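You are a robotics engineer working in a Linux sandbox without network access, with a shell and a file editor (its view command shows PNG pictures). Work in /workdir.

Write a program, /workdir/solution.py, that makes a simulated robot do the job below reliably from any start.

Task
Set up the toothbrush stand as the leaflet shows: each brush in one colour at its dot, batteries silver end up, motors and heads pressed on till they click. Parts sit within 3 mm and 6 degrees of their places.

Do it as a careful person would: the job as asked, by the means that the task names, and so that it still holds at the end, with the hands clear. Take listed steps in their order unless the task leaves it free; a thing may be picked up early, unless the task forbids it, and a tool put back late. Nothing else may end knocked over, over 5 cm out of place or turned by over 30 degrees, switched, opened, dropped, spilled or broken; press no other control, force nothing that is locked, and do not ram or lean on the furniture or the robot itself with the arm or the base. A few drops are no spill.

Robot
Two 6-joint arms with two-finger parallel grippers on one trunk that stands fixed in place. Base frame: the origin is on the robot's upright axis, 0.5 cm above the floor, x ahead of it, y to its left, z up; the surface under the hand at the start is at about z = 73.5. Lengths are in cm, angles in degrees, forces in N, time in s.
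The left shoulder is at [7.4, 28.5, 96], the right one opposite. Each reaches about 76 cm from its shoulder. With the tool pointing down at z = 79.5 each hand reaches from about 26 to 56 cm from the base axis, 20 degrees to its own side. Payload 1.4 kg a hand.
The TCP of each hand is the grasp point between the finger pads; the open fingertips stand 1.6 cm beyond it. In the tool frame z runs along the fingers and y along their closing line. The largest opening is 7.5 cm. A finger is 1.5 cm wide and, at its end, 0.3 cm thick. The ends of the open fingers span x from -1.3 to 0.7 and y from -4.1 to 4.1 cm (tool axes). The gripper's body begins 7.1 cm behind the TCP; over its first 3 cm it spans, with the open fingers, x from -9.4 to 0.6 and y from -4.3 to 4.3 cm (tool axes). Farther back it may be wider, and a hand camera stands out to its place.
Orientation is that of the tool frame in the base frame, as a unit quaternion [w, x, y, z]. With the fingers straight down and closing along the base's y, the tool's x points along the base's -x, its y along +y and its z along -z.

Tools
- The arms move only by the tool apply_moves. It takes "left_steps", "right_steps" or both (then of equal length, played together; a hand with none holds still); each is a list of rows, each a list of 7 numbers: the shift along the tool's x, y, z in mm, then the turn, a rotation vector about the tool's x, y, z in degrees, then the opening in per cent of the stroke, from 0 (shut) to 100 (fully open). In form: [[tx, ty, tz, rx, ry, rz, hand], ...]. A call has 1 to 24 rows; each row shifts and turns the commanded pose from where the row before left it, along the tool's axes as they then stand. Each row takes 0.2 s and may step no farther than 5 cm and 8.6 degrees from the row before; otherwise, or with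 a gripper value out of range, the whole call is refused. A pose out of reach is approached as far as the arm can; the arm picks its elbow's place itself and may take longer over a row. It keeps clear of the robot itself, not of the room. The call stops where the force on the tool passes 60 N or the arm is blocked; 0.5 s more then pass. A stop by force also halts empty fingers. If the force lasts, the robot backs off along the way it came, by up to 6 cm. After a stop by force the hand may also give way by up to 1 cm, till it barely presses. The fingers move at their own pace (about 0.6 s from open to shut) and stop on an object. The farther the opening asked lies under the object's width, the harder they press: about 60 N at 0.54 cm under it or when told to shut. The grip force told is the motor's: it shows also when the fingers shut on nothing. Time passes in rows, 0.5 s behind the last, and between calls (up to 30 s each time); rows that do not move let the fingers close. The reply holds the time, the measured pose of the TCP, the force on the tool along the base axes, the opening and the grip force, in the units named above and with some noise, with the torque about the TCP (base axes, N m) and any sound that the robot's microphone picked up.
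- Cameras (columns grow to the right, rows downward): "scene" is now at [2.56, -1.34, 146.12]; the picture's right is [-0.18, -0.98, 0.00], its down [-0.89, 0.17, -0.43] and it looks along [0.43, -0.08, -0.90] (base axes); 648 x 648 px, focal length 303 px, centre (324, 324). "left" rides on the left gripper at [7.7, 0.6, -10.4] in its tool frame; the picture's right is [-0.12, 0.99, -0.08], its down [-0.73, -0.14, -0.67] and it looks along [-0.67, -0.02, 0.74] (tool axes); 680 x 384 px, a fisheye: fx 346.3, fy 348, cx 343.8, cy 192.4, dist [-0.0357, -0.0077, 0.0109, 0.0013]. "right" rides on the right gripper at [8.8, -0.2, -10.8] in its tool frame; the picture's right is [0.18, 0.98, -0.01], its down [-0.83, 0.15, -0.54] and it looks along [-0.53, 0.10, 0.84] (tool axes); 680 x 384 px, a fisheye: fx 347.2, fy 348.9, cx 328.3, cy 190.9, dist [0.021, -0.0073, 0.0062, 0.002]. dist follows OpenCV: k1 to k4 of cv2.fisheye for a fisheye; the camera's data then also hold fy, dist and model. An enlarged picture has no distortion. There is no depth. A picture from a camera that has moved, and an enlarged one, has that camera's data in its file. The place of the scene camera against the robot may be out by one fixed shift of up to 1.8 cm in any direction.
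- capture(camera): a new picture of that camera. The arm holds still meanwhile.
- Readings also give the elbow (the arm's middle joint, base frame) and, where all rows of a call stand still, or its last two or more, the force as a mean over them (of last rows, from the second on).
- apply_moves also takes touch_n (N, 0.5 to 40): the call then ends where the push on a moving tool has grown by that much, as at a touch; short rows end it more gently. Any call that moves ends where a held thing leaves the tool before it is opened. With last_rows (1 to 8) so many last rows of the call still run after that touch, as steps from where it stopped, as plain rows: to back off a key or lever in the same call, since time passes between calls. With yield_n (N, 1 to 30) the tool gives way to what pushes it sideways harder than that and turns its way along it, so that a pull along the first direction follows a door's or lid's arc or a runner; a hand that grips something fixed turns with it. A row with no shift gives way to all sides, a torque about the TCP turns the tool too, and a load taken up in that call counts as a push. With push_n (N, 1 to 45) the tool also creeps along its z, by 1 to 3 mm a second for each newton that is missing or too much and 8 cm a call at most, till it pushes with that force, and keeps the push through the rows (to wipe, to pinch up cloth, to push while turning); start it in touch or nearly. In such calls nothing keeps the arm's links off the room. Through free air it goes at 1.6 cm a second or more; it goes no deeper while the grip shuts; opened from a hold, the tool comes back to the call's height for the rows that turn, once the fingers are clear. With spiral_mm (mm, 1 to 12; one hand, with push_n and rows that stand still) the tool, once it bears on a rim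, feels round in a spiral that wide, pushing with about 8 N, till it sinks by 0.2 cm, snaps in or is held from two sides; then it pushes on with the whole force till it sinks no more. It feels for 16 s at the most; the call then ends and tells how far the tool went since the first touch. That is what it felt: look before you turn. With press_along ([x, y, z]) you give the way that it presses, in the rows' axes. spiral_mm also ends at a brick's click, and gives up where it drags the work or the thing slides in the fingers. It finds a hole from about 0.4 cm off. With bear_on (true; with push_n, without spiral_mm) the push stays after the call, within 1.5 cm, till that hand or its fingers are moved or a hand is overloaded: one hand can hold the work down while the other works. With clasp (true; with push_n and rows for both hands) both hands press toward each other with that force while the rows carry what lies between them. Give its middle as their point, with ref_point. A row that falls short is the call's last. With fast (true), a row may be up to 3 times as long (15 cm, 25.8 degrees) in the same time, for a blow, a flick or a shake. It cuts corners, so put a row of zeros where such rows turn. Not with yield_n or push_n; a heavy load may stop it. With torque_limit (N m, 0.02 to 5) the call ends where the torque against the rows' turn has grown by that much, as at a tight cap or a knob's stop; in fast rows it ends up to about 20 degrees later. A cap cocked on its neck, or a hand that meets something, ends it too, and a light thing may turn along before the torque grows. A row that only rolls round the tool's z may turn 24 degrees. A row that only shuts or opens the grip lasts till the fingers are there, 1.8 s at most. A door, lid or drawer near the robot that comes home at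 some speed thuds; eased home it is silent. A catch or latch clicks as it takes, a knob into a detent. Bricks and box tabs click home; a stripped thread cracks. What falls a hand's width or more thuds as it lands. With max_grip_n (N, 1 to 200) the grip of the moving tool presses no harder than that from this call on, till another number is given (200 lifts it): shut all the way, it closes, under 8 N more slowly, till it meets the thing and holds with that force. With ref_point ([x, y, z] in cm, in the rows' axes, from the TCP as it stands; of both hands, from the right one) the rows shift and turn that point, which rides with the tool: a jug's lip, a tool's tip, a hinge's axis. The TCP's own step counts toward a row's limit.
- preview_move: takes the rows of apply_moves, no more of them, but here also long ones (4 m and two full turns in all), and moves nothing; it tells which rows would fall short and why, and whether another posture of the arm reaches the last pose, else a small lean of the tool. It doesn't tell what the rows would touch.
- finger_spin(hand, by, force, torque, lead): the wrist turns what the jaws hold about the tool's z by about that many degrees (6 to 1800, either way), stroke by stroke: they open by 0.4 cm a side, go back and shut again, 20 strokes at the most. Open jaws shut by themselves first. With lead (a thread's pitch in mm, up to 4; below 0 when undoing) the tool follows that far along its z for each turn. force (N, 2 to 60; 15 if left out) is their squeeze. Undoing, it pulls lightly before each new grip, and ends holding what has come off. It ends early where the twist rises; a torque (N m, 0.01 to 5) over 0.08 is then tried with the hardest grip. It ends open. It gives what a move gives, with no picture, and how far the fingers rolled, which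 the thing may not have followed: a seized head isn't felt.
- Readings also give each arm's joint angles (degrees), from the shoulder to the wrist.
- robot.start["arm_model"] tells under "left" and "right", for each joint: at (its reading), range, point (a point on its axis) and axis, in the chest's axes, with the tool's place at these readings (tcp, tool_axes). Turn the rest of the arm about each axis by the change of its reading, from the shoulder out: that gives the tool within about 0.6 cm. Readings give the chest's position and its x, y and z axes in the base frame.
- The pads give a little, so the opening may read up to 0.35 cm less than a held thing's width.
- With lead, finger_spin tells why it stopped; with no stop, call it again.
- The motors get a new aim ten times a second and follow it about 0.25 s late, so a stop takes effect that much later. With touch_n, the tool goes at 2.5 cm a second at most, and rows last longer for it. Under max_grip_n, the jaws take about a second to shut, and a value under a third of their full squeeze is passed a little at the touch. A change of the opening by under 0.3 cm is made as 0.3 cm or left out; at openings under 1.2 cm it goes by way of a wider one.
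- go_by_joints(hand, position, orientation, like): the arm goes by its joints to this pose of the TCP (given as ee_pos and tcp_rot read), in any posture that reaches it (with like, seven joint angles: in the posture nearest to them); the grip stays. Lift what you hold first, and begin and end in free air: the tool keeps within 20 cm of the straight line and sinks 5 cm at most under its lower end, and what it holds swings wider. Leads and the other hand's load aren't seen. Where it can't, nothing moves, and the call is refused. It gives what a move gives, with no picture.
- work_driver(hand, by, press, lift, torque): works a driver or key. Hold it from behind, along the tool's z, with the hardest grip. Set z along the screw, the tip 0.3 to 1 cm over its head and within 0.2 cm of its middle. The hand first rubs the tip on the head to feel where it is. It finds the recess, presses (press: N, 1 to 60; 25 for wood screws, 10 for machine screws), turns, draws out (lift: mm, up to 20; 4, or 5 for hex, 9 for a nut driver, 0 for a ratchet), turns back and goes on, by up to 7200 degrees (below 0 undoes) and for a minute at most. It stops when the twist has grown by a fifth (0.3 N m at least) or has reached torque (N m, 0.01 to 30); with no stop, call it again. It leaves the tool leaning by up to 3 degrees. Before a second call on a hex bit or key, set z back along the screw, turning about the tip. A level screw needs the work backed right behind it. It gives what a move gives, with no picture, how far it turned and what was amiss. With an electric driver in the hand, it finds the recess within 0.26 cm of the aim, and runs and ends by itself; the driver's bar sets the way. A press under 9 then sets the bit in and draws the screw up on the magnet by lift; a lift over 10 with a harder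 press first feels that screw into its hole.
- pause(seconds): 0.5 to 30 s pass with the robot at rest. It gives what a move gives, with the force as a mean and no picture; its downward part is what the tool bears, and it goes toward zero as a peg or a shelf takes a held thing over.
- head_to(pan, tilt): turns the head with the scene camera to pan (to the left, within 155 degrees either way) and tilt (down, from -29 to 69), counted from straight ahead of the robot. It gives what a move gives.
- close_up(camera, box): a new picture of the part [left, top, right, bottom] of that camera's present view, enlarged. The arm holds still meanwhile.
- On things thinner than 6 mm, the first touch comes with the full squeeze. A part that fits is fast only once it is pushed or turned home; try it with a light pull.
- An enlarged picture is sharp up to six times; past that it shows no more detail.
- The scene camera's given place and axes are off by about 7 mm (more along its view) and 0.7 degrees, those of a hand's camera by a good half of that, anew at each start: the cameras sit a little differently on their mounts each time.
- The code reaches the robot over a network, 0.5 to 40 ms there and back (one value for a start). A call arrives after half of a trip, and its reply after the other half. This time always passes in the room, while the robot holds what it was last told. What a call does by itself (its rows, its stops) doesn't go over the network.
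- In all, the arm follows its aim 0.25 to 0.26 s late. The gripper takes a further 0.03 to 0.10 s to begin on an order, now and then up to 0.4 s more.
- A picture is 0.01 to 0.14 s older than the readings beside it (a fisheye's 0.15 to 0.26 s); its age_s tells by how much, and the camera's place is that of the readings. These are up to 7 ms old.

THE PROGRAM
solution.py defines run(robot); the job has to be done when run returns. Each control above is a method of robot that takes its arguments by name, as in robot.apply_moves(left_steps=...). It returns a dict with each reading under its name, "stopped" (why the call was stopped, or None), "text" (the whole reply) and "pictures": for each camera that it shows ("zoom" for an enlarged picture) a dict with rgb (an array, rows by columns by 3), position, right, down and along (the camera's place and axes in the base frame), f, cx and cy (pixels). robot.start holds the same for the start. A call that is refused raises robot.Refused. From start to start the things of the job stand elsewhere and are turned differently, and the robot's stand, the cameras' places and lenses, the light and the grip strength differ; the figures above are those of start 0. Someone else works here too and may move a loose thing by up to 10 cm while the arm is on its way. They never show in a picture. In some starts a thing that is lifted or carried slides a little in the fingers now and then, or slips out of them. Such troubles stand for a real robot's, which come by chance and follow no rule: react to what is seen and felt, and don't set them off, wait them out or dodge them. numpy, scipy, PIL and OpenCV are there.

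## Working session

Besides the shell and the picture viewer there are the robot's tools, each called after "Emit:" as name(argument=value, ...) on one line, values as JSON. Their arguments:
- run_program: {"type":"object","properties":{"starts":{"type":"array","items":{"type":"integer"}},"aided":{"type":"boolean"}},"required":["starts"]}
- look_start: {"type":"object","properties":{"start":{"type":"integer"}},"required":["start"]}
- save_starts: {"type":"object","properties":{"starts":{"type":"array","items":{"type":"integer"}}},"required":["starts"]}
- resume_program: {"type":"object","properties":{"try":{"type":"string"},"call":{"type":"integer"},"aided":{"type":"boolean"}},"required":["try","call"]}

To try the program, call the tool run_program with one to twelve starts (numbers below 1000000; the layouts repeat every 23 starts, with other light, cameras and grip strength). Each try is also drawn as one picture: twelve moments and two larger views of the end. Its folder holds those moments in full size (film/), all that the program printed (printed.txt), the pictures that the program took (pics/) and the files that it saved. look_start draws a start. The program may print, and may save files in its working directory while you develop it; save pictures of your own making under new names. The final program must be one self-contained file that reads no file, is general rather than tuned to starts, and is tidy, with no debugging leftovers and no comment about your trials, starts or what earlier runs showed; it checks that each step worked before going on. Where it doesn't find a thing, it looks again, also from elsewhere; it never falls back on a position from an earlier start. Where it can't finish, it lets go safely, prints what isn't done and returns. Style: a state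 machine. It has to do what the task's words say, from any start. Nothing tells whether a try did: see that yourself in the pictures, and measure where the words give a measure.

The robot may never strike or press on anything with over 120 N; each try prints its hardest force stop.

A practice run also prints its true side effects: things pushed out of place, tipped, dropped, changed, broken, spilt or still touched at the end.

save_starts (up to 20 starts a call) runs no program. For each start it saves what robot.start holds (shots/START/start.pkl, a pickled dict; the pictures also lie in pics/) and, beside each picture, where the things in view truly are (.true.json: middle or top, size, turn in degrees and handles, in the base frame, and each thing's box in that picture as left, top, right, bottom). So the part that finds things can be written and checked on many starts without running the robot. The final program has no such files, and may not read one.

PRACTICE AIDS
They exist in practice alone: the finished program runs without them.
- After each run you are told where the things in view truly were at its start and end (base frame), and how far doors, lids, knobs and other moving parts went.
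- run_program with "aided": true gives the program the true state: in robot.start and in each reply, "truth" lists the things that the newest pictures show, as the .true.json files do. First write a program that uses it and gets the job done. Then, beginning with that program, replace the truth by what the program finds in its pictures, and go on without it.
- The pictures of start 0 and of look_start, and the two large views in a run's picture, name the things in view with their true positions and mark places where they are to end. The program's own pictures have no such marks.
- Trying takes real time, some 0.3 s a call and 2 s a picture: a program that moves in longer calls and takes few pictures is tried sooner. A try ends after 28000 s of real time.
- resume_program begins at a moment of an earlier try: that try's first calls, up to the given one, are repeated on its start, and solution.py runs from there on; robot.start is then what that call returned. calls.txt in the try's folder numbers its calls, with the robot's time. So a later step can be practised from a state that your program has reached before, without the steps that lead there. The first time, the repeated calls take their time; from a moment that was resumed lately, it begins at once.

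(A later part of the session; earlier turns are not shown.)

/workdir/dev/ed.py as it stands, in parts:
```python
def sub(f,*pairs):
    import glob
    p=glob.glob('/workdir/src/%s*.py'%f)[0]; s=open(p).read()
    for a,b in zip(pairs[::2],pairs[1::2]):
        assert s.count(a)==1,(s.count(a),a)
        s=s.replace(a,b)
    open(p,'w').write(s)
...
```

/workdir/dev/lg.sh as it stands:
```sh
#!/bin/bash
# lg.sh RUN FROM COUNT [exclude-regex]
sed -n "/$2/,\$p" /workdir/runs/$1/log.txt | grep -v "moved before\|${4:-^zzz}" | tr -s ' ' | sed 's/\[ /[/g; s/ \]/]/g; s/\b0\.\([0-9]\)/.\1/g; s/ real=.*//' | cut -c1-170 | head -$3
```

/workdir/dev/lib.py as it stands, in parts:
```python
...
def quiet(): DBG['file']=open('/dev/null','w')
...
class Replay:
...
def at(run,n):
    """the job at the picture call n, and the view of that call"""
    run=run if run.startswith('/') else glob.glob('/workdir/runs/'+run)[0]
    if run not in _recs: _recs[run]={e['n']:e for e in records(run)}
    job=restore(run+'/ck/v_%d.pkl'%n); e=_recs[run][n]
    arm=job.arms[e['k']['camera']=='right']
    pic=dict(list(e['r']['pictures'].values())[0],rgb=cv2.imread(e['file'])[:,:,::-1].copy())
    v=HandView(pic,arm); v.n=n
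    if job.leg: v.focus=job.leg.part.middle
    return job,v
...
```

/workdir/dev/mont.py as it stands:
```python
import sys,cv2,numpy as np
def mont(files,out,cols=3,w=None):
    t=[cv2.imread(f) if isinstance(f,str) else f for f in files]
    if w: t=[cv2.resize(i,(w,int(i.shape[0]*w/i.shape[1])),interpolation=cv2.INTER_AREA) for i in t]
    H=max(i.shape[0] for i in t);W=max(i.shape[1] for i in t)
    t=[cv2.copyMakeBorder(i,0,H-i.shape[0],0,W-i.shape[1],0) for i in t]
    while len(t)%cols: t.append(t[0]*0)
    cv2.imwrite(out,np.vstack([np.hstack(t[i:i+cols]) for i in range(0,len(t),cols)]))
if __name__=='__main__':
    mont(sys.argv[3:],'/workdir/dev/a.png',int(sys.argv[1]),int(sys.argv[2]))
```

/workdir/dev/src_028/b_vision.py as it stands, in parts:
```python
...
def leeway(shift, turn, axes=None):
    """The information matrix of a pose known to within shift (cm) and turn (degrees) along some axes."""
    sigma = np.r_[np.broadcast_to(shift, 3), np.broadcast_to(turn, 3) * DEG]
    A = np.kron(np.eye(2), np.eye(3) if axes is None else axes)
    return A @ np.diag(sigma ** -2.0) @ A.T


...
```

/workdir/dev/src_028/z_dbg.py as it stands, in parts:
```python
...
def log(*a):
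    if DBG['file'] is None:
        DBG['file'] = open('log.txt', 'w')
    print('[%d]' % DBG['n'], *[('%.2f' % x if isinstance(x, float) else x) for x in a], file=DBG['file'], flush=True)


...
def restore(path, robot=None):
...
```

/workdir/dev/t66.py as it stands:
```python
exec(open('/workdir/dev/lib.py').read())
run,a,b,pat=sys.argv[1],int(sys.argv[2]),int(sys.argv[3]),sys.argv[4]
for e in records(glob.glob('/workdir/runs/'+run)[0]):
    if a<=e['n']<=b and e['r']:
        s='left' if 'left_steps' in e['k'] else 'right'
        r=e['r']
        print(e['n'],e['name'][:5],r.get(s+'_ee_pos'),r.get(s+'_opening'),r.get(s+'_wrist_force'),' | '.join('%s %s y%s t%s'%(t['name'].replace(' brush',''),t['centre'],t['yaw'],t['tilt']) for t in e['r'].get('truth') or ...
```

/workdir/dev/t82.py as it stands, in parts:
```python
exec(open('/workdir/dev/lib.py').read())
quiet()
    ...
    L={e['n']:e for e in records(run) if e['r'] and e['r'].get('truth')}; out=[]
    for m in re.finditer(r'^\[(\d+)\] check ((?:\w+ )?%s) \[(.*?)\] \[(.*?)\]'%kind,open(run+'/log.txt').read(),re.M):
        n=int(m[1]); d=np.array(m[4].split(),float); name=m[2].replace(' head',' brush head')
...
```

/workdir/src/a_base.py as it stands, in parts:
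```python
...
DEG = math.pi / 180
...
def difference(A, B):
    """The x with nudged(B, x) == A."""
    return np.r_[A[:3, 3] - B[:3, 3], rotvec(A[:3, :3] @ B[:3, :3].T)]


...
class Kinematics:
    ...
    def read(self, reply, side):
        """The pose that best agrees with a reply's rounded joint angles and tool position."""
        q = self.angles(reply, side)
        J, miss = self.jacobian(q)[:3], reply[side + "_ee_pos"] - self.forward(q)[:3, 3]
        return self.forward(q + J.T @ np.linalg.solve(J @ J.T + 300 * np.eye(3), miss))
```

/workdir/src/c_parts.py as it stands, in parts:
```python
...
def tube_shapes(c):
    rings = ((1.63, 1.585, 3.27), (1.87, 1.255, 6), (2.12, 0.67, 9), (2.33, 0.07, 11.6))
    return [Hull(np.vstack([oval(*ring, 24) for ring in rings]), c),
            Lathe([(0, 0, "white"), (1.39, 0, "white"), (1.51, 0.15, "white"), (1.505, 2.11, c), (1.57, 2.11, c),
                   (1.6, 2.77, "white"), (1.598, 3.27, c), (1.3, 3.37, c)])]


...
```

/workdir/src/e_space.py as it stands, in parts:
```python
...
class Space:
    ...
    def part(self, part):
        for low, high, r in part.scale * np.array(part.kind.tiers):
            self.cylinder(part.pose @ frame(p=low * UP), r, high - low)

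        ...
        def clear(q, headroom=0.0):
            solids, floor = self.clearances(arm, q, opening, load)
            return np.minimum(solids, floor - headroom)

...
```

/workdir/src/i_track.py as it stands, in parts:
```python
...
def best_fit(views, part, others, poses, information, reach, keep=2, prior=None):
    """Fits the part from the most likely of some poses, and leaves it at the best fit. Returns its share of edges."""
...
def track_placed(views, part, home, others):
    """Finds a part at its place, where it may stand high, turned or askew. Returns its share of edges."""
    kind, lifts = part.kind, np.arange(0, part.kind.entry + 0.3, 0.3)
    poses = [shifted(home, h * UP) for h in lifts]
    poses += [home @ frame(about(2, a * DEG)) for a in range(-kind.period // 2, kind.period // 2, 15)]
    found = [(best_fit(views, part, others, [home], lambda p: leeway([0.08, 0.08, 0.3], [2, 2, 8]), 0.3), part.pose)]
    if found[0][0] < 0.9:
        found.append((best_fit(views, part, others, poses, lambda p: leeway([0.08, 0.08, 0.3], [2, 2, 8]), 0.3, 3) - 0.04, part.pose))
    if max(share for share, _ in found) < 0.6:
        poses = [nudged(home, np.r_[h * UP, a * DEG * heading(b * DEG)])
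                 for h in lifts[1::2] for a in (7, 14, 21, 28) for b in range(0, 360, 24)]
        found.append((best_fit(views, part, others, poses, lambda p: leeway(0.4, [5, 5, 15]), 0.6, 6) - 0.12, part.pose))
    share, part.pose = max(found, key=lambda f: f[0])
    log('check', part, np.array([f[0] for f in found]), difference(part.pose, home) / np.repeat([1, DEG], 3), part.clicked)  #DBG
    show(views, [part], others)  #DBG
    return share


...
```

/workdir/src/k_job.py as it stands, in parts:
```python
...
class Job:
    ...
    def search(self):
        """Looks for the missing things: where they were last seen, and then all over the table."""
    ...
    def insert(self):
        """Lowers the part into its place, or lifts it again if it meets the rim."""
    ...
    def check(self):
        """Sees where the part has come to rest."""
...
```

```bash
cd /workdir && cat >> dev/lib.py <<'E'
_reps={}
def resume(run,n):
    """the job at checkpoint n with a robot that replays the calls after it"""
    run=run if run.startswith('/') else glob.glob('/workdir/runs/'+run)[0]
    if run not in _reps: _reps.clear(); _reps[run]=Replay(run)
    R=_reps[run]; R.i=next(i for i,e in enumerate(R.L) if e['n']==n)
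    return restore(run+'/ck/ck_%d.pkl'%n,R),R
def true_near(R,name):
    for e in R.L[R.i::-1]:
        for t in (e['r'] or {}).get('truth') or []:
            if t['name'].endswith(name) and 'centre' in t: return t
E
cat > dev/t83.py <<'E'
exec(open('/workdir/dev/lib.py').read())
quiet()
src=open('/workdir/src/i_track.py').read()
variants=[src,src.replace('leeway([0.08, 0.08, 0.3], [2, 2, 8]), 0.3), part','leeway([0.08, 0.08, 0.1], [0.3, 0.3, 8]), 0.3), part'),
 src.replace('[0.08, 0.08, 0.3], [2, 2, 8]','[0.08, 0.08, 0.1], [0.3, 0.3, 8]'),src.replace('[0.08, 0.08, 0.3], [2, 2, 8]','[0.08, 0.08, 0.3], [0.6, 0.6, 8]')]
E=[]
for run in sorted(sum((glob.glob('/workdir/runs/'+a) for a in sys.argv[1:]),[])):
    for m in re.finditer(r'^\[(\d+)\] == CHECK tube',open(run+'/log.txt').read(),re.M):
        out=[]
        for v in variants:
            exec(v); _tp=track_placed
            def track_placed(views,part,home,others):
                s=_tp(views,part,home,others); out.append((difference(part.pose,home)[5]/DEG,s,len(views))); return s
            job,R=resume(run,int(m[1]))
            if job.leg.socket is None: break
            try: job.check()
            except Trouble: pass
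        if not out: continue
        true=(true_near(R,'tube')['yaw']-true_near(R,'stand')['yaw']+90)%180-90
        out=np.array(out); E.append(out[:,0]-true); print(run[-12:],m[1],true,out[:,0]-true,out[:,1],out[0,2])
print(np.mean(E,0),np.sqrt(np.mean(np.square(E),0)))
E
python3 dev/t83.py '029*' '031*'
```

```text
/029_start29 740 5.0 [-1.13 -1.56 -1.56 -1.26] [0.87 0.86 0.86 0.87] 2.0
/029_start29 768 1.0 [ 1.66 -1.01  0.44  0.9 ] [0.8  0.78 0.68 0.7 ] 1.0
/029_start31 848 -2.0 [2.15 2.   2.   2.12] [0.84 0.83 0.83 0.83] 2.0
/029_start32 816 1.0 [-1.29 -1.22 -1.22 -1.28] [0.9  0.89 0.89 0.89] 2.0
/029_start35 1042 1.0 [-1.1  -1.06 -1.06 -1.09] [0.91 0.88 0.88 0.9 ] 2.0
/029_start43 817 -1.0 [ 1.13 -0.88 -0.88  0.4 ] [0.84 0.82 0.82 0.84] 2.0
/029_start47 789 -3.0 [0.27 0.24 0.24 0.25] [0.9  0.89 0.89 0.9 ] 2.0
/029_start47 888 1.0 [-0.27  0.07  0.07  0.36] [0.73 0.62 0.62 0.72] 1.0
/029_start51 781 0.0 [-0.36 -0.33 -0.33 -0.35] [0.98 0.98 0.98 0.98] 2.0
031_start161 807 -4.0 [0.02 0.03 0.03 0.01] [0.97 0.98 0.98 0.97] 2.0
031_start161 830 0.0 [3.54 3.54 1.6  2.81] [0.95 0.95 0.95 0.95] 1.0
031_start161 903 -3.0 [0.18 0.15 0.15 0.18] [0.92 0.91 0.91 0.91] 1.0
/031_start28 924 3.0 [ 0.48 -0.59 -0.59 -0.37] [0.98 0.97 0.97 0.97] 2.0
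/031_start54 875 1.0 [2.18 2.15 2.15 2.17] [0.86 0.86 0.86 0.86] 2.0
/031_start58 933 1.0 [-1.97 -2.18 -2.18 -2.06] [0.83 0.83 0.83 0.84] 2.0
/031_start66 1076 -1.0 [3.62 3.35 3.35 3.37] [0.87 0.83 0.83 0.85] 2.0
/031_start74 828 -12.0 [-1.71 -1.71 -1.71 -1.72] [0.98 0.98 0.98 0.98] 2.0
/031_start74 851 0.0 [ 5.09  5.09 -3.68 -2.47] [0.79 0.79 0.74 0.73] 1.0
/031_start74 928 -2.0 [0.56 0.59 0.59 0.59] [0.88 0.88 0.88 0.88] 1.0
[ 0.69  0.35 -0.14  0.13] [2.01 1.97 1.63 1.59]
```

```bash
cd /workdir && python3 dev/mont.py 3 600 runs/031_start66/ov/107[78].jpg runs/031_start74/ov/852.jpg runs/031_start161/ov/831.jpg runs/031_start54/ov/87[67].jpg
```

```text
(no output)
```

View /workdir/dev/a.png

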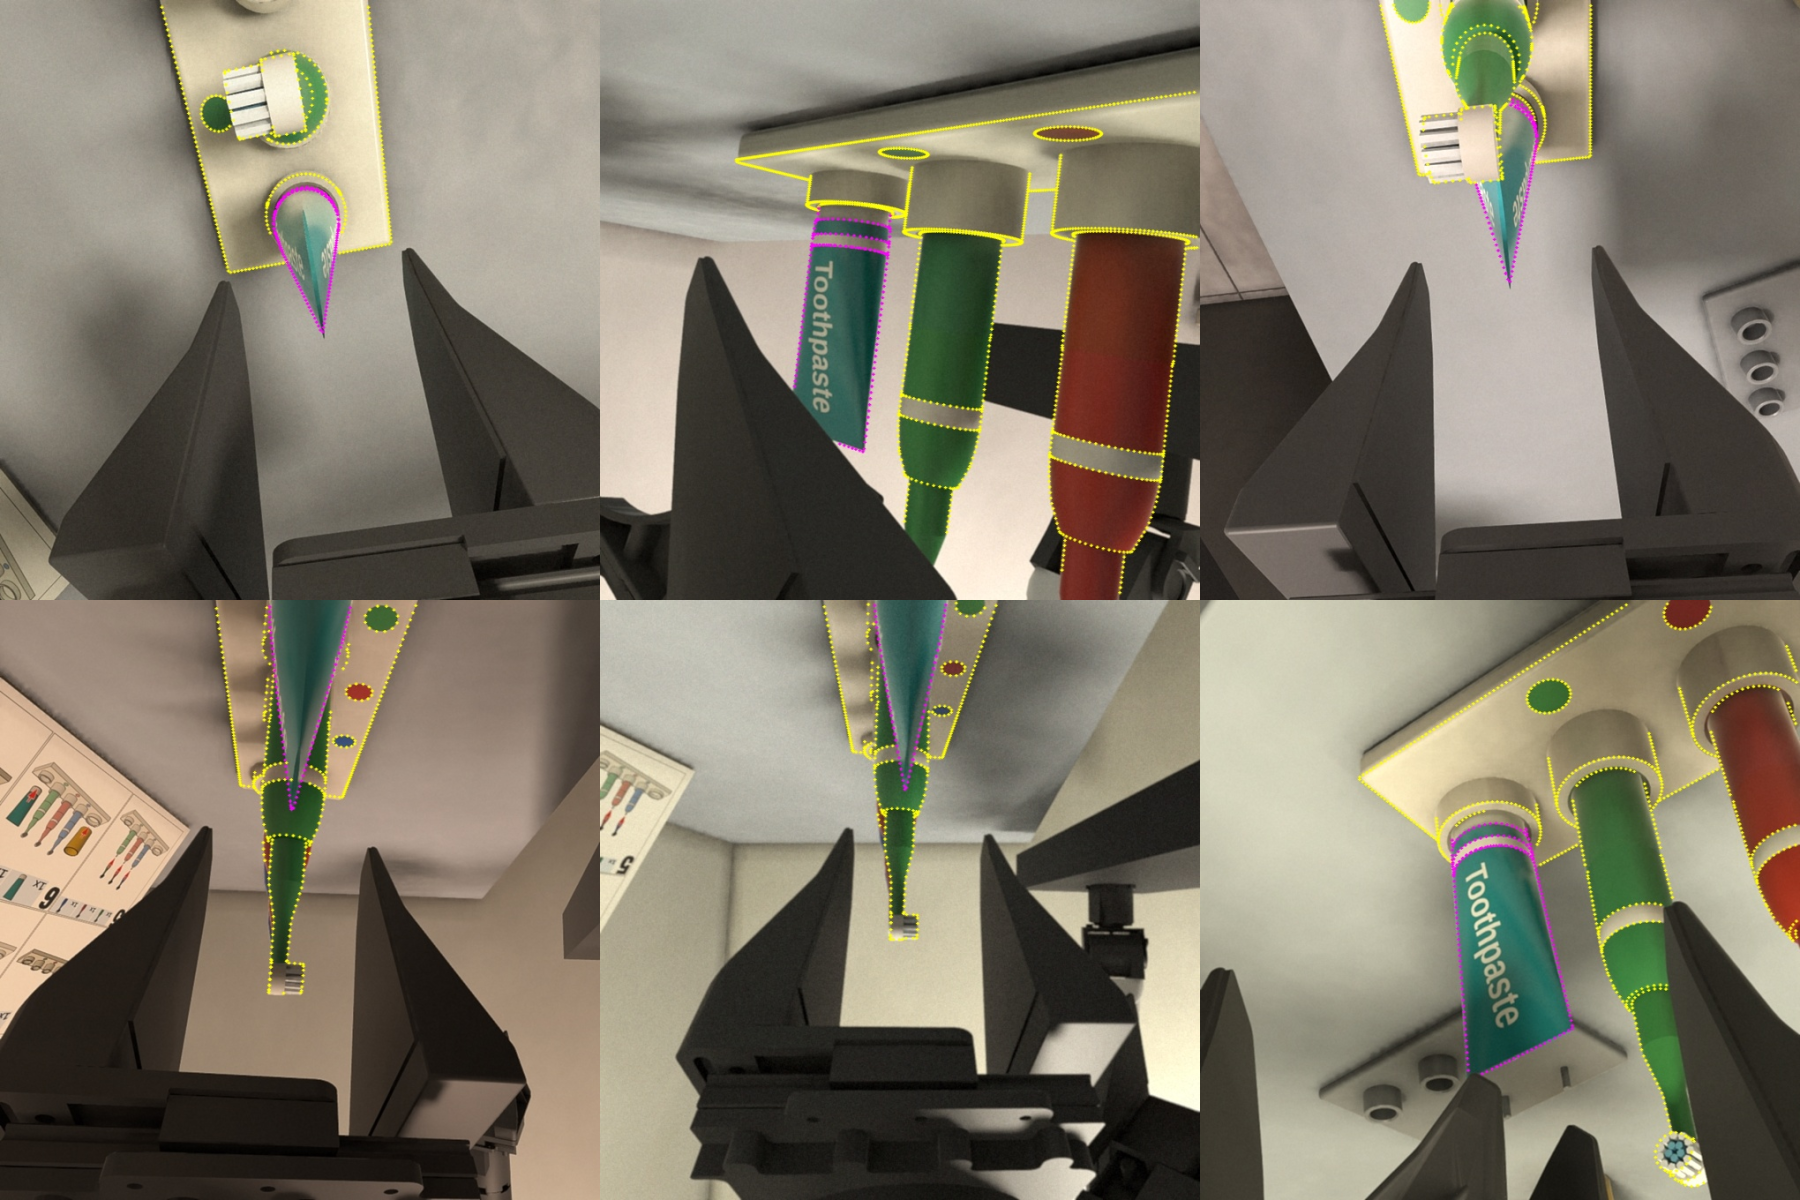

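```bash
cd /workdir && sed -n '/^class Hull/,/^def best_shift/p' src/b_vision.py | head -230
```

```text
class Hull:
    """A convex solid of one paint."""

    def __init__(self, points, paint, creases=False):
        self.pts = np.array(points, float)
        hull = ConvexHull(self.pts)
        self.planes, self.paint = hull.equations, PAINT_ID[paint]
        pairs = [(f, g, *np.delete(hull.simplices[f], k)) for f in range(len(self.planes))
                 for k, g in enumerate(hull.neighbors[f]) if f < g]
        self.pairs = np.array(pairs)
        bend = (self.planes[self.pairs[:, 0], :3] * self.planes[self.pairs[:, 1], :3]).sum(1)
        self.sharp = (bend < 0.6) & creases
        self.middle = (self.pts.min(0) + self.pts.max(0)) / 2
        self.reach = np.linalg.norm(self.pts - self.middle, axis=1).max()
        self.lumps = [(self.pts, self.paint)]

    def edges(self, eye, step):
        front = self.planes[:, :3] @ eye + self.planes[:, 3] > 0
        fa, fb = front[self.pairs[:, 0]], front[self.pairs[:, 1]]
        points, tangents = [np.zeros((0, 3))], [np.zeros((0, 3))]
        for i, j in self.pairs[(fa != fb) | (fa & self.sharp), 2:]:
            run = self.pts[j] - self.pts[i]
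            count = round(norm(run) / step + 0.2)
            points.append(self.pts[i] + (np.arange(count)[:, None] + 0.5) / max(count, 1) * run)
            tangents.append(np.tile(unit(run), (count, 1)))
        return np.vstack(points), np.vstack(tangents)

    def cast(self, eye, rays):
        slope = rays @ self.planes[:, :3].T
        slope = np.where(np.abs(slope) < 1e-12, 1e-12, slope)
        t = -(self.planes[:, :3] @ eye + self.planes[:, 3]) / slope
        enter = np.where(slope < 0, t, -np.inf)
        which = enter.argmax(1)
        near, far = enter.max(1), np.where(slope > 0, t, np.inf).min(1)
        return (np.where((near < far) & (near > 0), near, np.inf), np.full(len(rays), self.paint),
                self.planes[which, :3])


class Body:
    """Shapes at a pose, at some scale."""

    def __init__(self, shapes, pose, scale=1.0):
        self.shapes, self.pose, self.scale = shapes, pose, scale

    def point(self, local):
        return apply(self.pose, np.asarray(local, float) * self.scale)

    def local(self, P):
        return apply(inv(self.pose), P) / self.scale

    def edges(self, eye, step):
        found = [s.edges(self.local(eye), step / self.scale) for s in self.shapes]
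        return self.point(np.vstack([f[0] for f in found])), np.vstack([f[1] for f in found]) @ self.pose[:3, :3].T


def cast(bodies, eye, rays):
    """For each ray: distance, paint, upward part of the normal and index of the body that it meets."""
    depth = np.full(len(rays), np.inf)
    paint, level, owner = np.zeros(len(rays), int), np.ones(len(rays)), np.full(len(rays), -1)
    for k, body in enumerate(bodies):
        e, d = body.local(eye), rays @ body.pose[:3, :3]
        for shape in body.shapes:
            m = shape.middle - e
            near = np.flatnonzero(m @ m - np.maximum(d @ m, 0) ** 2 < shape.reach ** 2)
            if len(near):
                t, p, n = shape.cast(e, d[near])
                first = t * body.scale < depth[near]
                i = near[first]
                depth[i], paint[i], owner[i] = t[first] * body.scale, p[first], k
                level[i] = n[first] @ body.pose[2, :3]
    return depth, paint, level, owner


# ---------------------------------------------------------------- pictures

def camera_pose(picture):
    u, _, vt = np.linalg.svd(np.array([picture["right"], picture["down"], picture["along"]]).T)
    return frame(u @ vt, picture["position"])


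class View:
    """A picture with its lens and the best known pose of its camera."""

    def __init__(self, picture, pose=None):
        self.rgb = picture["rgb"]
        self.size = np.array(self.rgb.shape[1::-1])
        self.f = np.array([picture["f"], picture.get("fy", picture["f"])], float)
        self.centre = np.array([picture["cx"], picture["cy"]]) - 0.5
        self.dist = picture.get("dist") if picture.get("model") == "fisheye" else None
        self.pose = camera_pose(picture) if pose is None else pose
        self.levels, self.glimpses, self.robot = {}, {}, []
        self.paints = self.open = self.dark = None

    @property
    def eye(self):
        return self.pose[:3, 3]

    @property
    def screens(self):
        """The bodies of the robot that stood in the picture."""
        return self.robot

    def bent(self, theta):
        k, t = self.dist, theta * theta
        return theta * (1 + t * (k[0] + t * (k[1] + t * (k[2] + t * k[3]))))

    def project(self, P):
        c = (np.asarray(P, float) - self.eye) @ self.pose[:3, :3]
        if self.dist is None:
            return c[..., :2] / np.maximum(c[..., 2:], 1e-3) * self.f + self.centre
        r = np.maximum(np.linalg.norm(c[..., :2], axis=-1, keepdims=True), 1e-9)
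        return c[..., :2] / r * self.bent(np.arctan2(r, c[..., 2:])) * self.f + self.centre

    def rays(self, uv):
        m = (np.asarray(uv, float) - self.centre) / self.f
        if self.dist is None:
            return unit(np.concatenate([m, np.ones_like(m[..., :1])], -1)) @ self.pose[:3, :3].T
        r = np.maximum(np.linalg.norm(m, axis=-1, keepdims=True), 1e-9)
        table = np.linspace(0, 1.4, 400)
        theta = np.interp(r, self.bent(table), table)
        return np.concatenate([m / r * np.sin(theta), np.cos(theta)], -1) @ self.pose[:3, :3].T

    def on_level(self, uv, z):
        d = self.rays(uv)
        return self.eye + d * (z - self.eye[2]) / np.minimum(d[..., 2:], -1e-3)

    def inside(self, uv, margin=0):
        return ((uv >= margin) & (uv <= self.size - 1 - margin)).all(-1)

    def pixel_size(self, P):
        """The length that one pixel covers at the point P."""
        side = unit(np.cross(P - self.eye, self.pose[:3, 1]))
        return 0.01 / np.clip(norm(self.project(P + 0.01 * side) - self.project(P)), 1e-6, 0.025 * self.f[0] / norm(P - self.eye))

    def level(self, k):
        """The smoothed picture in linear light at 1/k of its size."""
        if k not in self.levels:
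            image = LINEAR[self.rgb]
            if k > 1:
                h, w = image.shape[0] // k, image.shape[1] // k
                image = cv2.resize(image[:h * k, :w * k], (w, h), interpolation=cv2.INTER_AREA)
            self.levels[k] = cv2.GaussianBlur(image, (0, 0), 0.8 if k == 1 else 0.6)
        return self.levels[k]

    def sample(self, uv, k=1):
        at = ((uv + 0.5) / k - 0.5).astype(np.float32)
        flat = at.reshape(len(at), -1, 2)
        got = cv2.remap(self.level(k), flat, None, cv2.INTER_LINEAR, borderMode=cv2.BORDER_REPLICATE)
        return got.reshape(*uv.shape[:-1], 3)


class Outline:
    """The edges of one body that a view should show, each with the step in colour expected across it."""

    def __init__(self, view, body, others=(), spacing=6.0, side=1.5, clear=5.0):
        self.view, self.body = view, body
        pixel = view.pixel_size(body.point(body.shapes[0].middle))
        P, T = body.edges(view.eye, spacing * pixel)
        index = np.flatnonzero(view.inside(view.project(P), 3))
        P, T = P[index], T[index]
        uv = view.project(P)
        t = unit(view.project(P + 0.01 * T) - uv)
        n = np.stack([-t[:, 1], t[:, 0]], 1)
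        steps = np.array([side, -side, clear, -clear])[:, None, None]
        rays = np.vstack([unit(P - view.eye), view.rays(uv + steps * n).reshape(-1, 3)])
        depth, paint, level, owner = (a.reshape(5, -1) for a in cast([body, *view.screens, *others], view.eye, rays))
        away = np.linalg.norm(P - view.eye, axis=1)
        seen = (depth[0] > away - 0.06) & ~((owner[1:] > 0) & (depth[1:] < away - 0.15)).any(0)
        seen &= (owner[1:3] == 0).any(0)
        hue = PAINT_HUE[paint[1]] - PAINT_HUE[paint[2]]
        shade = PAINT_LIGHT[paint] + 0.3 * np.maximum(level, 0)
        light = shade[1] - shade[2] + 0.1 * np.clip(np.minimum(depth[2], 1e3) - np.minimum(depth[1], 1e3), -1, 1)
        size = np.linalg.norm(hue, axis=1)
        tinted = size > 0.3
        seen &= tinted | (np.abs(light) > 0.04) | (paint[1] != paint[2])
        probe = np.where(tinted[:, None], hue / np.maximum(size, 0.3)[:, None] ** 2, np.sign(light)[:, None] / 3)
        self.index, self.P, self.normal = index[seen], P[seen], n[seen]
        self.tinted, self.probe = tinted[seen], probe[seen].astype(np.float32)
        self.either = np.where(tinted | (np.abs(light) > 0.5), 0.0, np.where(paint[1] == paint[2], 0.25, 0.7))[seen]
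        self.knee = np.where(tinted, 0.3, np.clip(0.2 * np.abs(light), 0.04, 0.2))[seen]
        self.paints = paint[1:3, seen].T

    def likeness(self, step):
        """How much steps in log colour, of shape (edges, n, 3), look like the expected ones; 1 is a fair likeness."""
        g = np.einsum("ijk,ik->ij", step, self.probe)
        return np.maximum(g, -self.either[:, None] * g) / self.knee[:, None]

    def scores(self, uv, k):
        """The edges' mean strength, 0 to 1, for each of many placements; uv has the shape (edges, placements, 2)."""
        across = 1.2 * k * self.normal[:, None]
        g = self.likeness(tone(self.view.sample(uv + across, k)) - tone(self.view.sample(uv - across, k)))
        return (g * g / (1 + g * g) * self.view.inside(uv)).mean(0)

    def match(self, k, reach):
        """The offsets along each normal to the three likeliest edges within reach pixels, and their strengths.
        Gloss washes a part's colour out toward its rim, so a sharp step of any colour counts for something."""
        count = math.ceil(reach / k * 2) + 10
        offsets = np.arange(-count, count + 1) * k / 2
        line = self.view.project(self.P)[:, None] + offsets[:, None] * self.normal[:, None]
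        along = self.normal[:, None, ::-1] * [1.5 * k, -1.5 * k]
        rgb = sum(self.view.sample(line + s * along, k) for s in (-1, 0, 1)) / 3
        steps, rises = (a[:, 4:] - a[:, :-4] for a in (tone(rgb), rgb))
        step, sizes = steps[:, 6:-6], np.linalg.norm(steps, axis=2) + 1e-6
        size = sizes[:, 6:-6]
        sharp = 1 - sum(np.clip((step * s).sum(2) / size ** 2, 0, 1) for s in (steps[:, :-12], steps[:, 12:])) / 2
        grain = 0.02 + 2 * np.percentile(sizes, 15)
        g = np.maximum(self.likeness(step) * np.minimum(1.3 * sharp, 1), 1.2 * np.tanh((sharp * size / grain) ** 2 / 2))
        power = g * g / (1 + g * g) * (size >= sizes[:, 5:-7]) * (size > sizes[:, 7:-5])
        rows, best = np.arange(len(g))[:, None], np.argsort(-power * np.exp(-0.5 * (offsets[8:-8] / reach) ** 2))[:, :3]
        slope = np.einsum("ijlk,ijk->ijl", rises[rows[..., None], best[..., None] + np.arange(3, 10)], rises[rows, best + 6])
        top = slope[..., 1:-1].argmax(2)
        a, b, c = (slope[rows, range(3), top + i] for i in range(3))
        fine = np.clip((c - a) / np.maximum(2 * (2 * b - a - c), 1e-9), -1, 1)
        return offsets[best + 8] + (top - 2 + fine) * k / 2, power[rows, best]

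    def burnt(self):
        """Which edges can't show, since they part pale paints where the picture is burnt out."""
        sides = self.view.project(self.P)[:, None] + [[3], [-3]] * self.normal[:, None]
        pale = PAINT_LIGHT[self.paints].min(1) >= PAINT_LIGHT[PAINT_ID["table"]]
        return pale & (self.view.sample(sides).min((1, 2)) > 0.88)

    def gradient(self):
        """Pixels along each normal for a shift of the edge's point."""
        base = self.view.project(self.P)
        return np.stack([((self.view.project(self.P + 0.01 * e) - base) * self.normal).sum(1) / 0.01
                         for e in np.eye(3)], 1)


# ----------------------------------------------------------------- fitting
```

```bash
cd /workdir && cat > dev/t83.py <<'E'
exec(open('/workdir/dev/lib.py').read())
quiet()
src=open('/workdir/src/i_track.py').read(); psrc=re.search(r'def tube_shapes.*?\n\n\n',open('/workdir/src/c_parts.py').read(),re.S)[0]
cre=psrc.replace('rings]), c)','rings]), c, True)')
tight=src.replace('[0.08, 0.08, 0.3], [2, 2, 8]','[0.08, 0.08, 0.3], [0.6, 0.6, 8]')
variants=[(src,psrc),(src,cre),(src,cre.replace('0.07','0.04')),(tight,cre),(tight,cre.replace('0.07','0.04'))]
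E=[]
for run in sorted(sum((glob.glob('/workdir/runs/'+a) for a in sys.argv[1:]),[])):
    for m in re.finditer(r'^\[(\d+)\] == CHECK tube',open(run+'/log.txt').read(),re.M):
        out=[]
        for v,p in variants:
            exec(v); exec(p); _tp=track_placed
            def track_placed(views,part,home,others):
                part.shapes=tube_shapes('teal'); s=_tp(views,part,home,others); out.append((difference(part.pose,home)[5]/DEG,s,len(views))); return s
            job,R=resume(run,int(m[1]))
            if job.leg.socket is None: break
            try: job.check()
            except Trouble: pass
        if not out: continue
        true=(true_near(R,'tube')['yaw']-true_near(R,'stand')['yaw']+90)%180-90
        out=np.array(out); E.append(out[:,0]-true); print(run[-12:],m[1],true,out[:,0]-true,out[:,1],out[0,2])
print(np.mean(E,0),np.sqrt(np.mean(np.square(E),0)))
E
python3 dev/t83.py '029*' '031*'
```

```text
/029_start29 740 5.0 [-1.13 -5.88  1.43  1.95  1.21] [0.87 0.76 0.77 0.77 0.78] 2.0
/029_start29 768 1.0 [ 1.66 -0.18 -0.47 -0.2  -0.35] [0.8  0.78 0.67 0.74 0.63] 1.0
/029_start31 848 -2.0 [2.15 2.68 2.   2.64 1.94] [0.84 0.77 0.75 0.76 0.75] 2.0
/029_start32 816 1.0 [-1.29 -1.38 -1.21 -1.39 -1.24] [0.9  0.86 0.87 0.86 0.87] 2.0
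/029_start35 1042 1.0 [-1.1  -0.5  -1.33 -0.48 -0.83] [0.91 0.86 0.87 0.87 0.86] 2.0
/029_start43 817 -1.0 [ 1.13 -0.35 -0.4  -0.34 -0.38] [0.84 0.86 0.79 0.85 0.78] 2.0
/029_start47 789 -3.0 [0.27 0.09 0.54 0.09 0.58] [0.9  0.89 0.86 0.89 0.86] 2.0
/029_start47 888 1.0 [-0.27 -0.41 -1.03  0.02 -0.85] [0.73 0.66 0.64 0.74 0.73] 1.0
/029_start51 781 0.0 [-0.36 -0.47 -0.42 -0.46 -0.41] [0.98 0.98 0.98 0.98 0.98] 2.0
031_start161 807 -4.0 [0.02 0.39 0.78 0.4  0.78] [0.97 0.95 0.93 0.96 0.93] 2.0
031_start161 830 0.0 [ 3.54 -0.04 -0.01 -3.6  -1.23] [0.95 0.91 0.86 0.88 0.83] 1.0
031_start161 903 -3.0 [0.18 0.04 0.2  0.05 0.28] [0.92 0.91 0.8  0.92 0.76] 1.0
/031_start28 924 3.0 [ 0.48  0.35  0.47 -0.23 -0.21] [0.98 0.97 0.98 0.97 0.97] 2.0
/031_start54 875 1.0 [2.18 2.72 2.36 2.7  2.35] [0.86 0.8  0.8  0.8  0.81] 2.0
/031_start58 933 1.0 [-1.97 -0.46 -1.69 -0.46 -1.69] [0.83 0.84 0.78 0.84 0.77] 2.0
/031_start66 1076 -1.0 [3.62 1.65 3.17 1.75 3.17] [0.87 0.82 0.79 0.81 0.79] 2.0
/031_start74 828 -12.0 [-1.71 -2.1  -1.79 -2.09 -1.8 ] [0.98 0.96 0.98 0.96 0.98] 2.0
/031_start74 851 0.0 [ 5.09 -0.91 -0.48 -0.98 -2.02] [0.79 0.77 0.62 0.74 0.62] 1.0
/031_start74 928 -2.0 [0.56 0.4  1.05 0.41 1.07] [0.88 0.87 0.83 0.88 0.84] 1.0
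[ 0.69 -0.23  0.17 -0.01  0.02] [2.01 1.78 1.36 1.5  1.42]
```

```bash
cd /workdir && cat > dev/p20.py <<'E'
import sys; sys.path.insert(0,'/workdir/dev')
from ed import *
sub('c_','for ring in rings]), c),','for ring in rings]), c, creases=True),')
sub('i_','''    found = [(best_fit(views, part, others, [home], lambda p: leeway([0.08, 0.08, 0.3], [2, 2, 8]), 0.3), part.pose)]
''','''    play = leeway([0.08, 0.08, 0.3], [2, 2, 8] if kind.tight else [0.8, 0.8, 8])
    found = [(best_fit(views, part, others, [home], lambda p: play, 0.3), part.pose)]
''','poses, lambda p: leeway([0.08, 0.08, 0.3], [2, 2, 8]), 0.3, 3)','poses, lambda p: play, 0.3, 3)')
E
python3 dev/p20.py; cat src/g_find.py | sed -n '/^def resting/,$p' | head -150
```

```text
def resting(part, sideways, upward=0.1):
    """The leeway of a part that rests on a level top."""
    return leeway([sideways, sideways, upward], [0.3, 0.3, 15]) if part.upright else leeway([sideways, sideways, upward], [2, 2, 10])


@dataclass(eq=False)
class Glimpse:
    """One reading of a patch of colour in a view."""
    merit: float
    part: Part
    view: View
    blob: tuple


def glimpses(view, colour, stand, known, on_table):
    """The parts of one colour that a view seems to show, besides the known ones."""
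    table, scale, found = stand.pose[2, 3], stand.scale, []
    for pixels in sorted(blobs(colour_masks(view, colour)[0]), key=len, reverse=True)[:25]:
        uv = pixels.mean(0)
        if np.mean(cast(known, view.eye, view.rays(pixels[::1 + len(pixels) // 60]))[1] == PAINT_ID[colour]) > 0.4:
            continue
        for kind in KINDS_OF[colour]:
            point = view.on_level(uv, table + kind.patch)
            size = len(pixels) * view.pixel_size(point) ** 2 / (2 * kind.radius * kind.length)
            if not (0.08 < size < 2.2 and view.rays(uv)[2] < -0.3 and on_table(point)):
                continue
            part, patch = Part(kind, colour, None, scale), Patch(view, colour, point, 2.1 * kind.length)
            foot = table + scale * HOLDER_TOP * (kind is HEAD)
            spot = view.on_level(uv, foot + scale * kind.patch) * [1, 1, 0] + foot * UP
            for poses in ([frame(about(2, a * DEG), spot) for a in range(0, 180, 20 if kind is TUBE else 180)],
                          [lying(part, view.on_level(uv, table + scale * kind.radius), a * DEG) for a in range(0, 360, 24)]):
                part, tries = copy.copy(part), []
                for part.pose in poses:
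                    tries.append((patch.lay(part, 12), part.pose))
                part.pose = max(tries, key=lambda t: t[0])[1]
                overlap = patch.lay(part, 3)
                if overlap > 0.5:
                    fit = Fit().loosen(part, resting(part, 0.5)).watch([view], [part], [stand, *known])
                    merit = overlap * fit.solve(narrowing(view, point, 0.55, 3)).share(part)
                    found.append(Glimpse(merit - (0.25 if part.upright or kind is MOTOR else 0.33), part, view, (view, *uv)))
    return [glimpse for glimpse in found if glimpse.merit > 0]


LEAFLET_WIDTH, LEAFLET_SLANT, LEAFLET_LEAN = 42, 0.78, 36 * DEG    # the slant is given in widths


def slopes_on(views, plane):
    """How plainly the brightness rises along the columns and the rows of a grid of points, in the mean of some views."""
    sums, count = 0, 1
    for view in views:
        glare = cv2.erode(view.rgb.min(2), np.ones((9, 9))) >= 235
        flat, seen = spread_on(plane, view, tone(view.level(1).mean(2)), open_map(view) & ~glare)
        slope = np.array(np.gradient(cv2.GaussianBlur(flat, (0, 0), 1.0))[::-1])
        sums, count = sums + seen * slope / (np.hypot(*slope) + 0.03), count + seen
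    return sums / count


def print_on(views, plane):
    """How densely a grid of points is covered with thin dark lines, in the mean of some views."""
    sums, count = 0, 1
    for view in views:
        ink = cv2.morphologyEx(tone(view.level(1).mean(2)), cv2.MORPH_BLACKHAT, np.ones((9, 9))) > 0.12
        density = np.minimum(cv2.GaussianBlur(np.float32(ink), (0, 0), view.f[0] / 30) * 7, 1)
        flat, seen = spread_on(plane, view, density, open_map(view))
        sums, count = sums + seen * flat, count + seen
    return sums / count


def spread_on(plane, view, image, usable):
    """What an image of the view shows at a grid of points, and which of them fall on its usable pixels."""
    uv = view.project(plane).astype(np.float32)
    seen = cv2.remap(np.float32(usable), uv, None, cv2.INTER_NEAREST)
    return cv2.remap(image, uv, None, cv2.INTER_LINEAR), cv2.erode(seen, np.ones((5, 5)))


def leaflet_foot(views, stand):
    """The middle of the leaflet's foot, with x pointing back: a long bright edge behind the stand, with print over it."""
    cell, half, heights = 0.5, 110, (6, 13, 20)
    ticks = np.arange(-half, half + 1) * cell
    plane = np.stack([*np.meshgrid(ticks, ticks), np.zeros((len(ticks),) * 2)], -1) + stand.pose[:3, 3]
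    maps = np.array([*slopes_on(views, plane), *(print_on(views, plane + h * UP) for h in heights)])
    maps[:2, (np.abs(stand.local(plane)[..., :2]) < (17, 9)).all(2)] = 0
    best = (0.08, None)
    for course in np.arange(-80, 81, 1.5) * DEG:
        T = frame(about(2, course), stand.pose[:3, 3])
        at = np.float32((plane - T[:3, 3]) @ T[:2, :3].T / cell + half)
        turned = [cv2.blur(cv2.remap(m, at, None, cv2.INTER_LINEAR), (1, int(LEAFLET_WIDTH / cell))) for m in maps]
        printed = [np.roll(m, -round(h * math.tan(LEAFLET_LEAN) / cell), 1) for m, h in zip(turned[2:], heights)]
        score = (turned[0] * T[0, 0] + turned[1] * T[1, 0]) * np.prod(np.abs(printed), 0) ** (1 / len(printed))
        score *= (ticks > 8) / (1 + (ticks[:, None] / 25) ** 4)
        row, column = np.unravel_index(score.argmax(), score.shape)
        best = max(best, (score.max(), T @ frame(p=[ticks[column], ticks[row], 0])), key=lambda found: found[0])
    log('leaflet', best[0], None if best[1] is None else (best[1][:2, 3], bearing(best[1][:, 0]) / DEG))  #DBG
    return best[1]


def find_leaflet(views, stand):
    """The leaflet's sheet as a list of one body or none; its z runs up the sheet, and its scale is its width."""
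    foot = leaflet_foot(views, stand)
    if foot is None:
        return []
    sheet, across = foot @ frame(about(1, LEAFLET_LEAN)), np.arange(-30, 30, 0.3)
    y, z = np.meshgrid(across, np.arange(0, 16, 0.3))
    rise = slopes_on(views, apply(sheet, np.stack([0 * y, y, z], -1)))[0].mean(0)
    scores = (rise[:, None] - rise) * (np.abs(across - across[:, None] - LEAFLET_WIDTH) < 5.5)
    right, left = across[list(np.unravel_index(scores.argmax(), scores.shape))]
    log('sheet', right, left, scores.max(), rise.max(), rise.min())  #DBG
    return [Body([Hull(corners(0.004, 1, LEAFLET_SLANT), "white")], sheet @ frame(p=[0, (left + right) / 2, 0]), left - right)]


def shows(view, part, others):
    """Whether the part's colour is where it should be in a view: True, False, or None if the view can't tell."""
    points = part.point(np.outer(part.kind.patch * np.array([0.5, 0.8, 1.2, 1.5]), UP))
    uv, away = view.project(points), np.linalg.norm(points - view.eye, axis=1)
    if not view.inside(uv, 8).all() or view.pixel_size(points[0]) > 0.17 or abs(unit(points[0] - view.eye) @ part.axis) > 0.95:
        return None
    u, v = uv.round().astype(int).T
    if not open_map(view)[v, u].all() or (cast(others, view.eye, unit(points - view.eye))[0] < away).any():
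        return None
    r = math.ceil(0.8 / view.pixel_size(points[0]))
    mask = colour_masks(view, part.colour)[1]
    return sum(mask[max(b - r, 0):b + r, max(a - r, 0):a + r].any() for a, b in zip(u, v)) >= 2


def census(views, wanted, known, stand, leaflet, shoulders):
    """Looks in some views for the wanted parts, and sets those that it finds where it finds them."""
    def on_table(p):
        if cast(leaflet, view.eye, unit(p - view.eye)[None])[0] < norm(p - view.eye):
            return False
        return p[0] > -12 and min(norm((p - s)[:2]) for s in shoulders) < 85

    def clash(a, b):
        return norm((a.middle - b.middle)[:2]) < 0.9 * (a.kind.radius + b.kind.radius) + 0.3

    def alike(a, b):
        return ((a.kind, a.colour) == (b.kind, b.colour) and a.axis @ b.axis > 0.85
                and norm(a.middle - b.middle) < 0.9 + 0.5 * a.kind.radius)

    def score(lead):
        """What speaks for a part, from patches that no other part explains, less the views that speak against it."""
        backing = [g for g in groups[lead] if g.blob not in explained]
        return sum(max((g.merit for g in backing if g.view is v), default=0) for v in views) - 0.3 * against[lead]

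    seen = []
    for view, colour in itertools.product(views, sorted({part.colour for part in wanted})):
        if colour not in view.glimpses:
            view.glimpses[colour] = glimpses(view, colour, stand, known, on_table)
        seen += view.glimpses[colour]
    groups = {lead: [g for g in seen if alike(g.part, lead.part)] for lead in seen}
    against = {lead: [shows(v, lead.part, [stand, *known, *leaflet]) for v in views].count(False)
```

```bash
cd /workdir && dev/lg.sh 031_start66 '^\[581\] leg' 400 'creep\|stand \(left\|right\)\|poise \|dipped\|base\|==' | cut -c1-120 | head -42; python3 dev/t66.py 031_start66 600 790 'green brush (motor|handle)' | grep close | cut -c1-150 | awk 'NR%4==0' | cut -d' ' -f1,6-
```

```text
[581] leg green motor left cost 1.90 g 10.00 .70 skew .00 2 [39.64 2.87 80.69]
[586] loose green motor .85 .96 [-.01 -.13 .07 .45 .06 1.09]
[591] loose green motor .85 .95 [.13 .12 .05 .16 -.06 -2.42]
[591] grasp miss [-.04 .07 -.02] gap 5.68
[594] closed 2.41 2.48 58.50
[601] watch 2 .75 .73 32.00
[603] held green motor [.98] [-.08 -.01 -.03 .09 -.35 -.01]
[611] held green motor [.97] [-.02 .01 0. -.09 .03 .01]
[611] poised [.07 .07] .96 tilt [-1.15 .2]
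[614] held green motor [.96] [0. .01 -0. .06 .02 -.01]
[614] poised [.06 .05] .97 tilt [-1.1 .27]
[618] held green motor [.96] [.01 -0. .02 -.07 .03 .01]
[618] poised [-.04 -.06] .96 tilt [-.8 .59]
[624] held green motor [.97] [-.01 -.01 -.05 .01 -.09 -0.]
[624] seen at [.29 -.01 -.07] False
[635] held green motor [.97] [.02 0. .06 -.01 .02 0.]
[635] poised [-.05 .08] .24 tilt [-.48 -.14]
[642] held green motor [.97] [-.04 .02 -.03 .01 -0. -0.]
[642] poised [-.1 -.13] .58 tilt [-.6 .67]
[645] held green motor [.97] [.02 -.03 0. .05 .02 0.]
[645] poised [-.04 -.05] .58 tilt [-.78 .53]
[651] held green motor [.96] [-.05 .01 -0. -.1 -.02 .01]
[651] seen at [.04 -.06 -.11] False
[659] watch 2 .75 .73 42.00
[661] held green motor [.98] [.09 .01 .04 .06 .08 -.01]
[670] held green motor [.98] [-.06 .01 -.04 -.02 -.01 0.]
[670] poised [-.01 -.06] .78 tilt [-.53 1.26]
[677] held green motor [.97] [-0. .01 -0. -0. 0. -0.]
[677] poised [-.01 -.05] .78 tilt [-.53 1.24]
[683] held green motor [.96] [0. -.02 .04 .02 -.09 0.]
[683] seen at [.04 -.14 -.03] False
[693] held green motor [.98] [0. -.01 -.05 0. .07 0.]
[693] poised [-.01 -.01] .78 tilt [-.58 .71]
[699] held green motor [.97] [.02 .01 -.03 -.06 -.04 0.]
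[699] seen at [0. .03 -.16] False
[708] held green motor [.97] [.01 .01 -.05 -0. -.02 0.]
[708] poised [-.01 -.01] .67 tilt [-.8 1.16]
[713] held green motor [.97] [-.04 .01 .09 .02 .05 -0.]
[713] seen at [.24 -.3 -.02] False
[721] watch 2 .75 .73 32.00
[723] held green motor [.98] [.02 -.02 -.04 .05 -.07 -0.]
[728] held green motor [.97] [.01 .02 .03 -.09 .09 .01]
610 green handle [40.0, 2.2, 78.5] y91.0 t0 | green motor [40.2, 2.1, 86.1] y40.0 t2
617 green handle [40.0, 2.2, 78.5] y91.0 t0 | green motor [40.1, 2.0, 86.1] y40.0 t1
634 green handle [40.0, 2.2, 78.5] y90.0 t0 | green motor [40.0, 2.2, 85.4] y40.0 t1
644 green handle [40.0, 2.2, 78.5] y90.0 t0 | green motor [40.1, 2.1, 85.7] y40.0 t1
656 green handle [40.1, 2.2, 78.5] y89.0 t0 | green motor [40.2, 2.3, 87.9] y40.0 t0
669 green handle [40.1, 2.2, 78.5] y89.0 t0 | green motor [40.2, 2.0, 85.9] y40.0 t2
682 green handle [40.1, 2.2, 78.5] y89.0 t0 | green motor [40.1, 2.1, 85.1] y40.0 t0
698 green handle [40.1, 2.1, 78.5] y89.0 t3 | green motor [40.1, 2.1, 85.1] y40.0 t0
712 green handle [40.0, 2.2, 78.5] y90.0 t0 | green motor [40.2, 1.9, 85.1] y40.0 t0
722 green handle [40.0, 2.2, 78.5] y90.0 t0 | green motor [39.9, 2.3, 87.6] y40.0 t0
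731 green handle [40.0, 2.2, 78.5] y90.0 t0 | green motor [40.1, 2.2, 86.2] y40.0 t1
747 green handle [40.0, 2.2, 78.5] y89.0 t0 | green motor [40.3, 2.1, 85.5] y40.0 t1
756 green handle [40.0, 2.2, 78.5] y89.0 t0 | green motor [40.2, 2.0, 85.5] y40.0 t1
770 green handle [40.0, 2.2, 78.5] y89.0 t0 | green motor [40.0, 2.2, 85.4] y40.0 t0
789 green handle [40.0, 2.2, 78.5] y89.0 t0 | green motor [38.3, 23.3, 79.5] y81.0 t1
```

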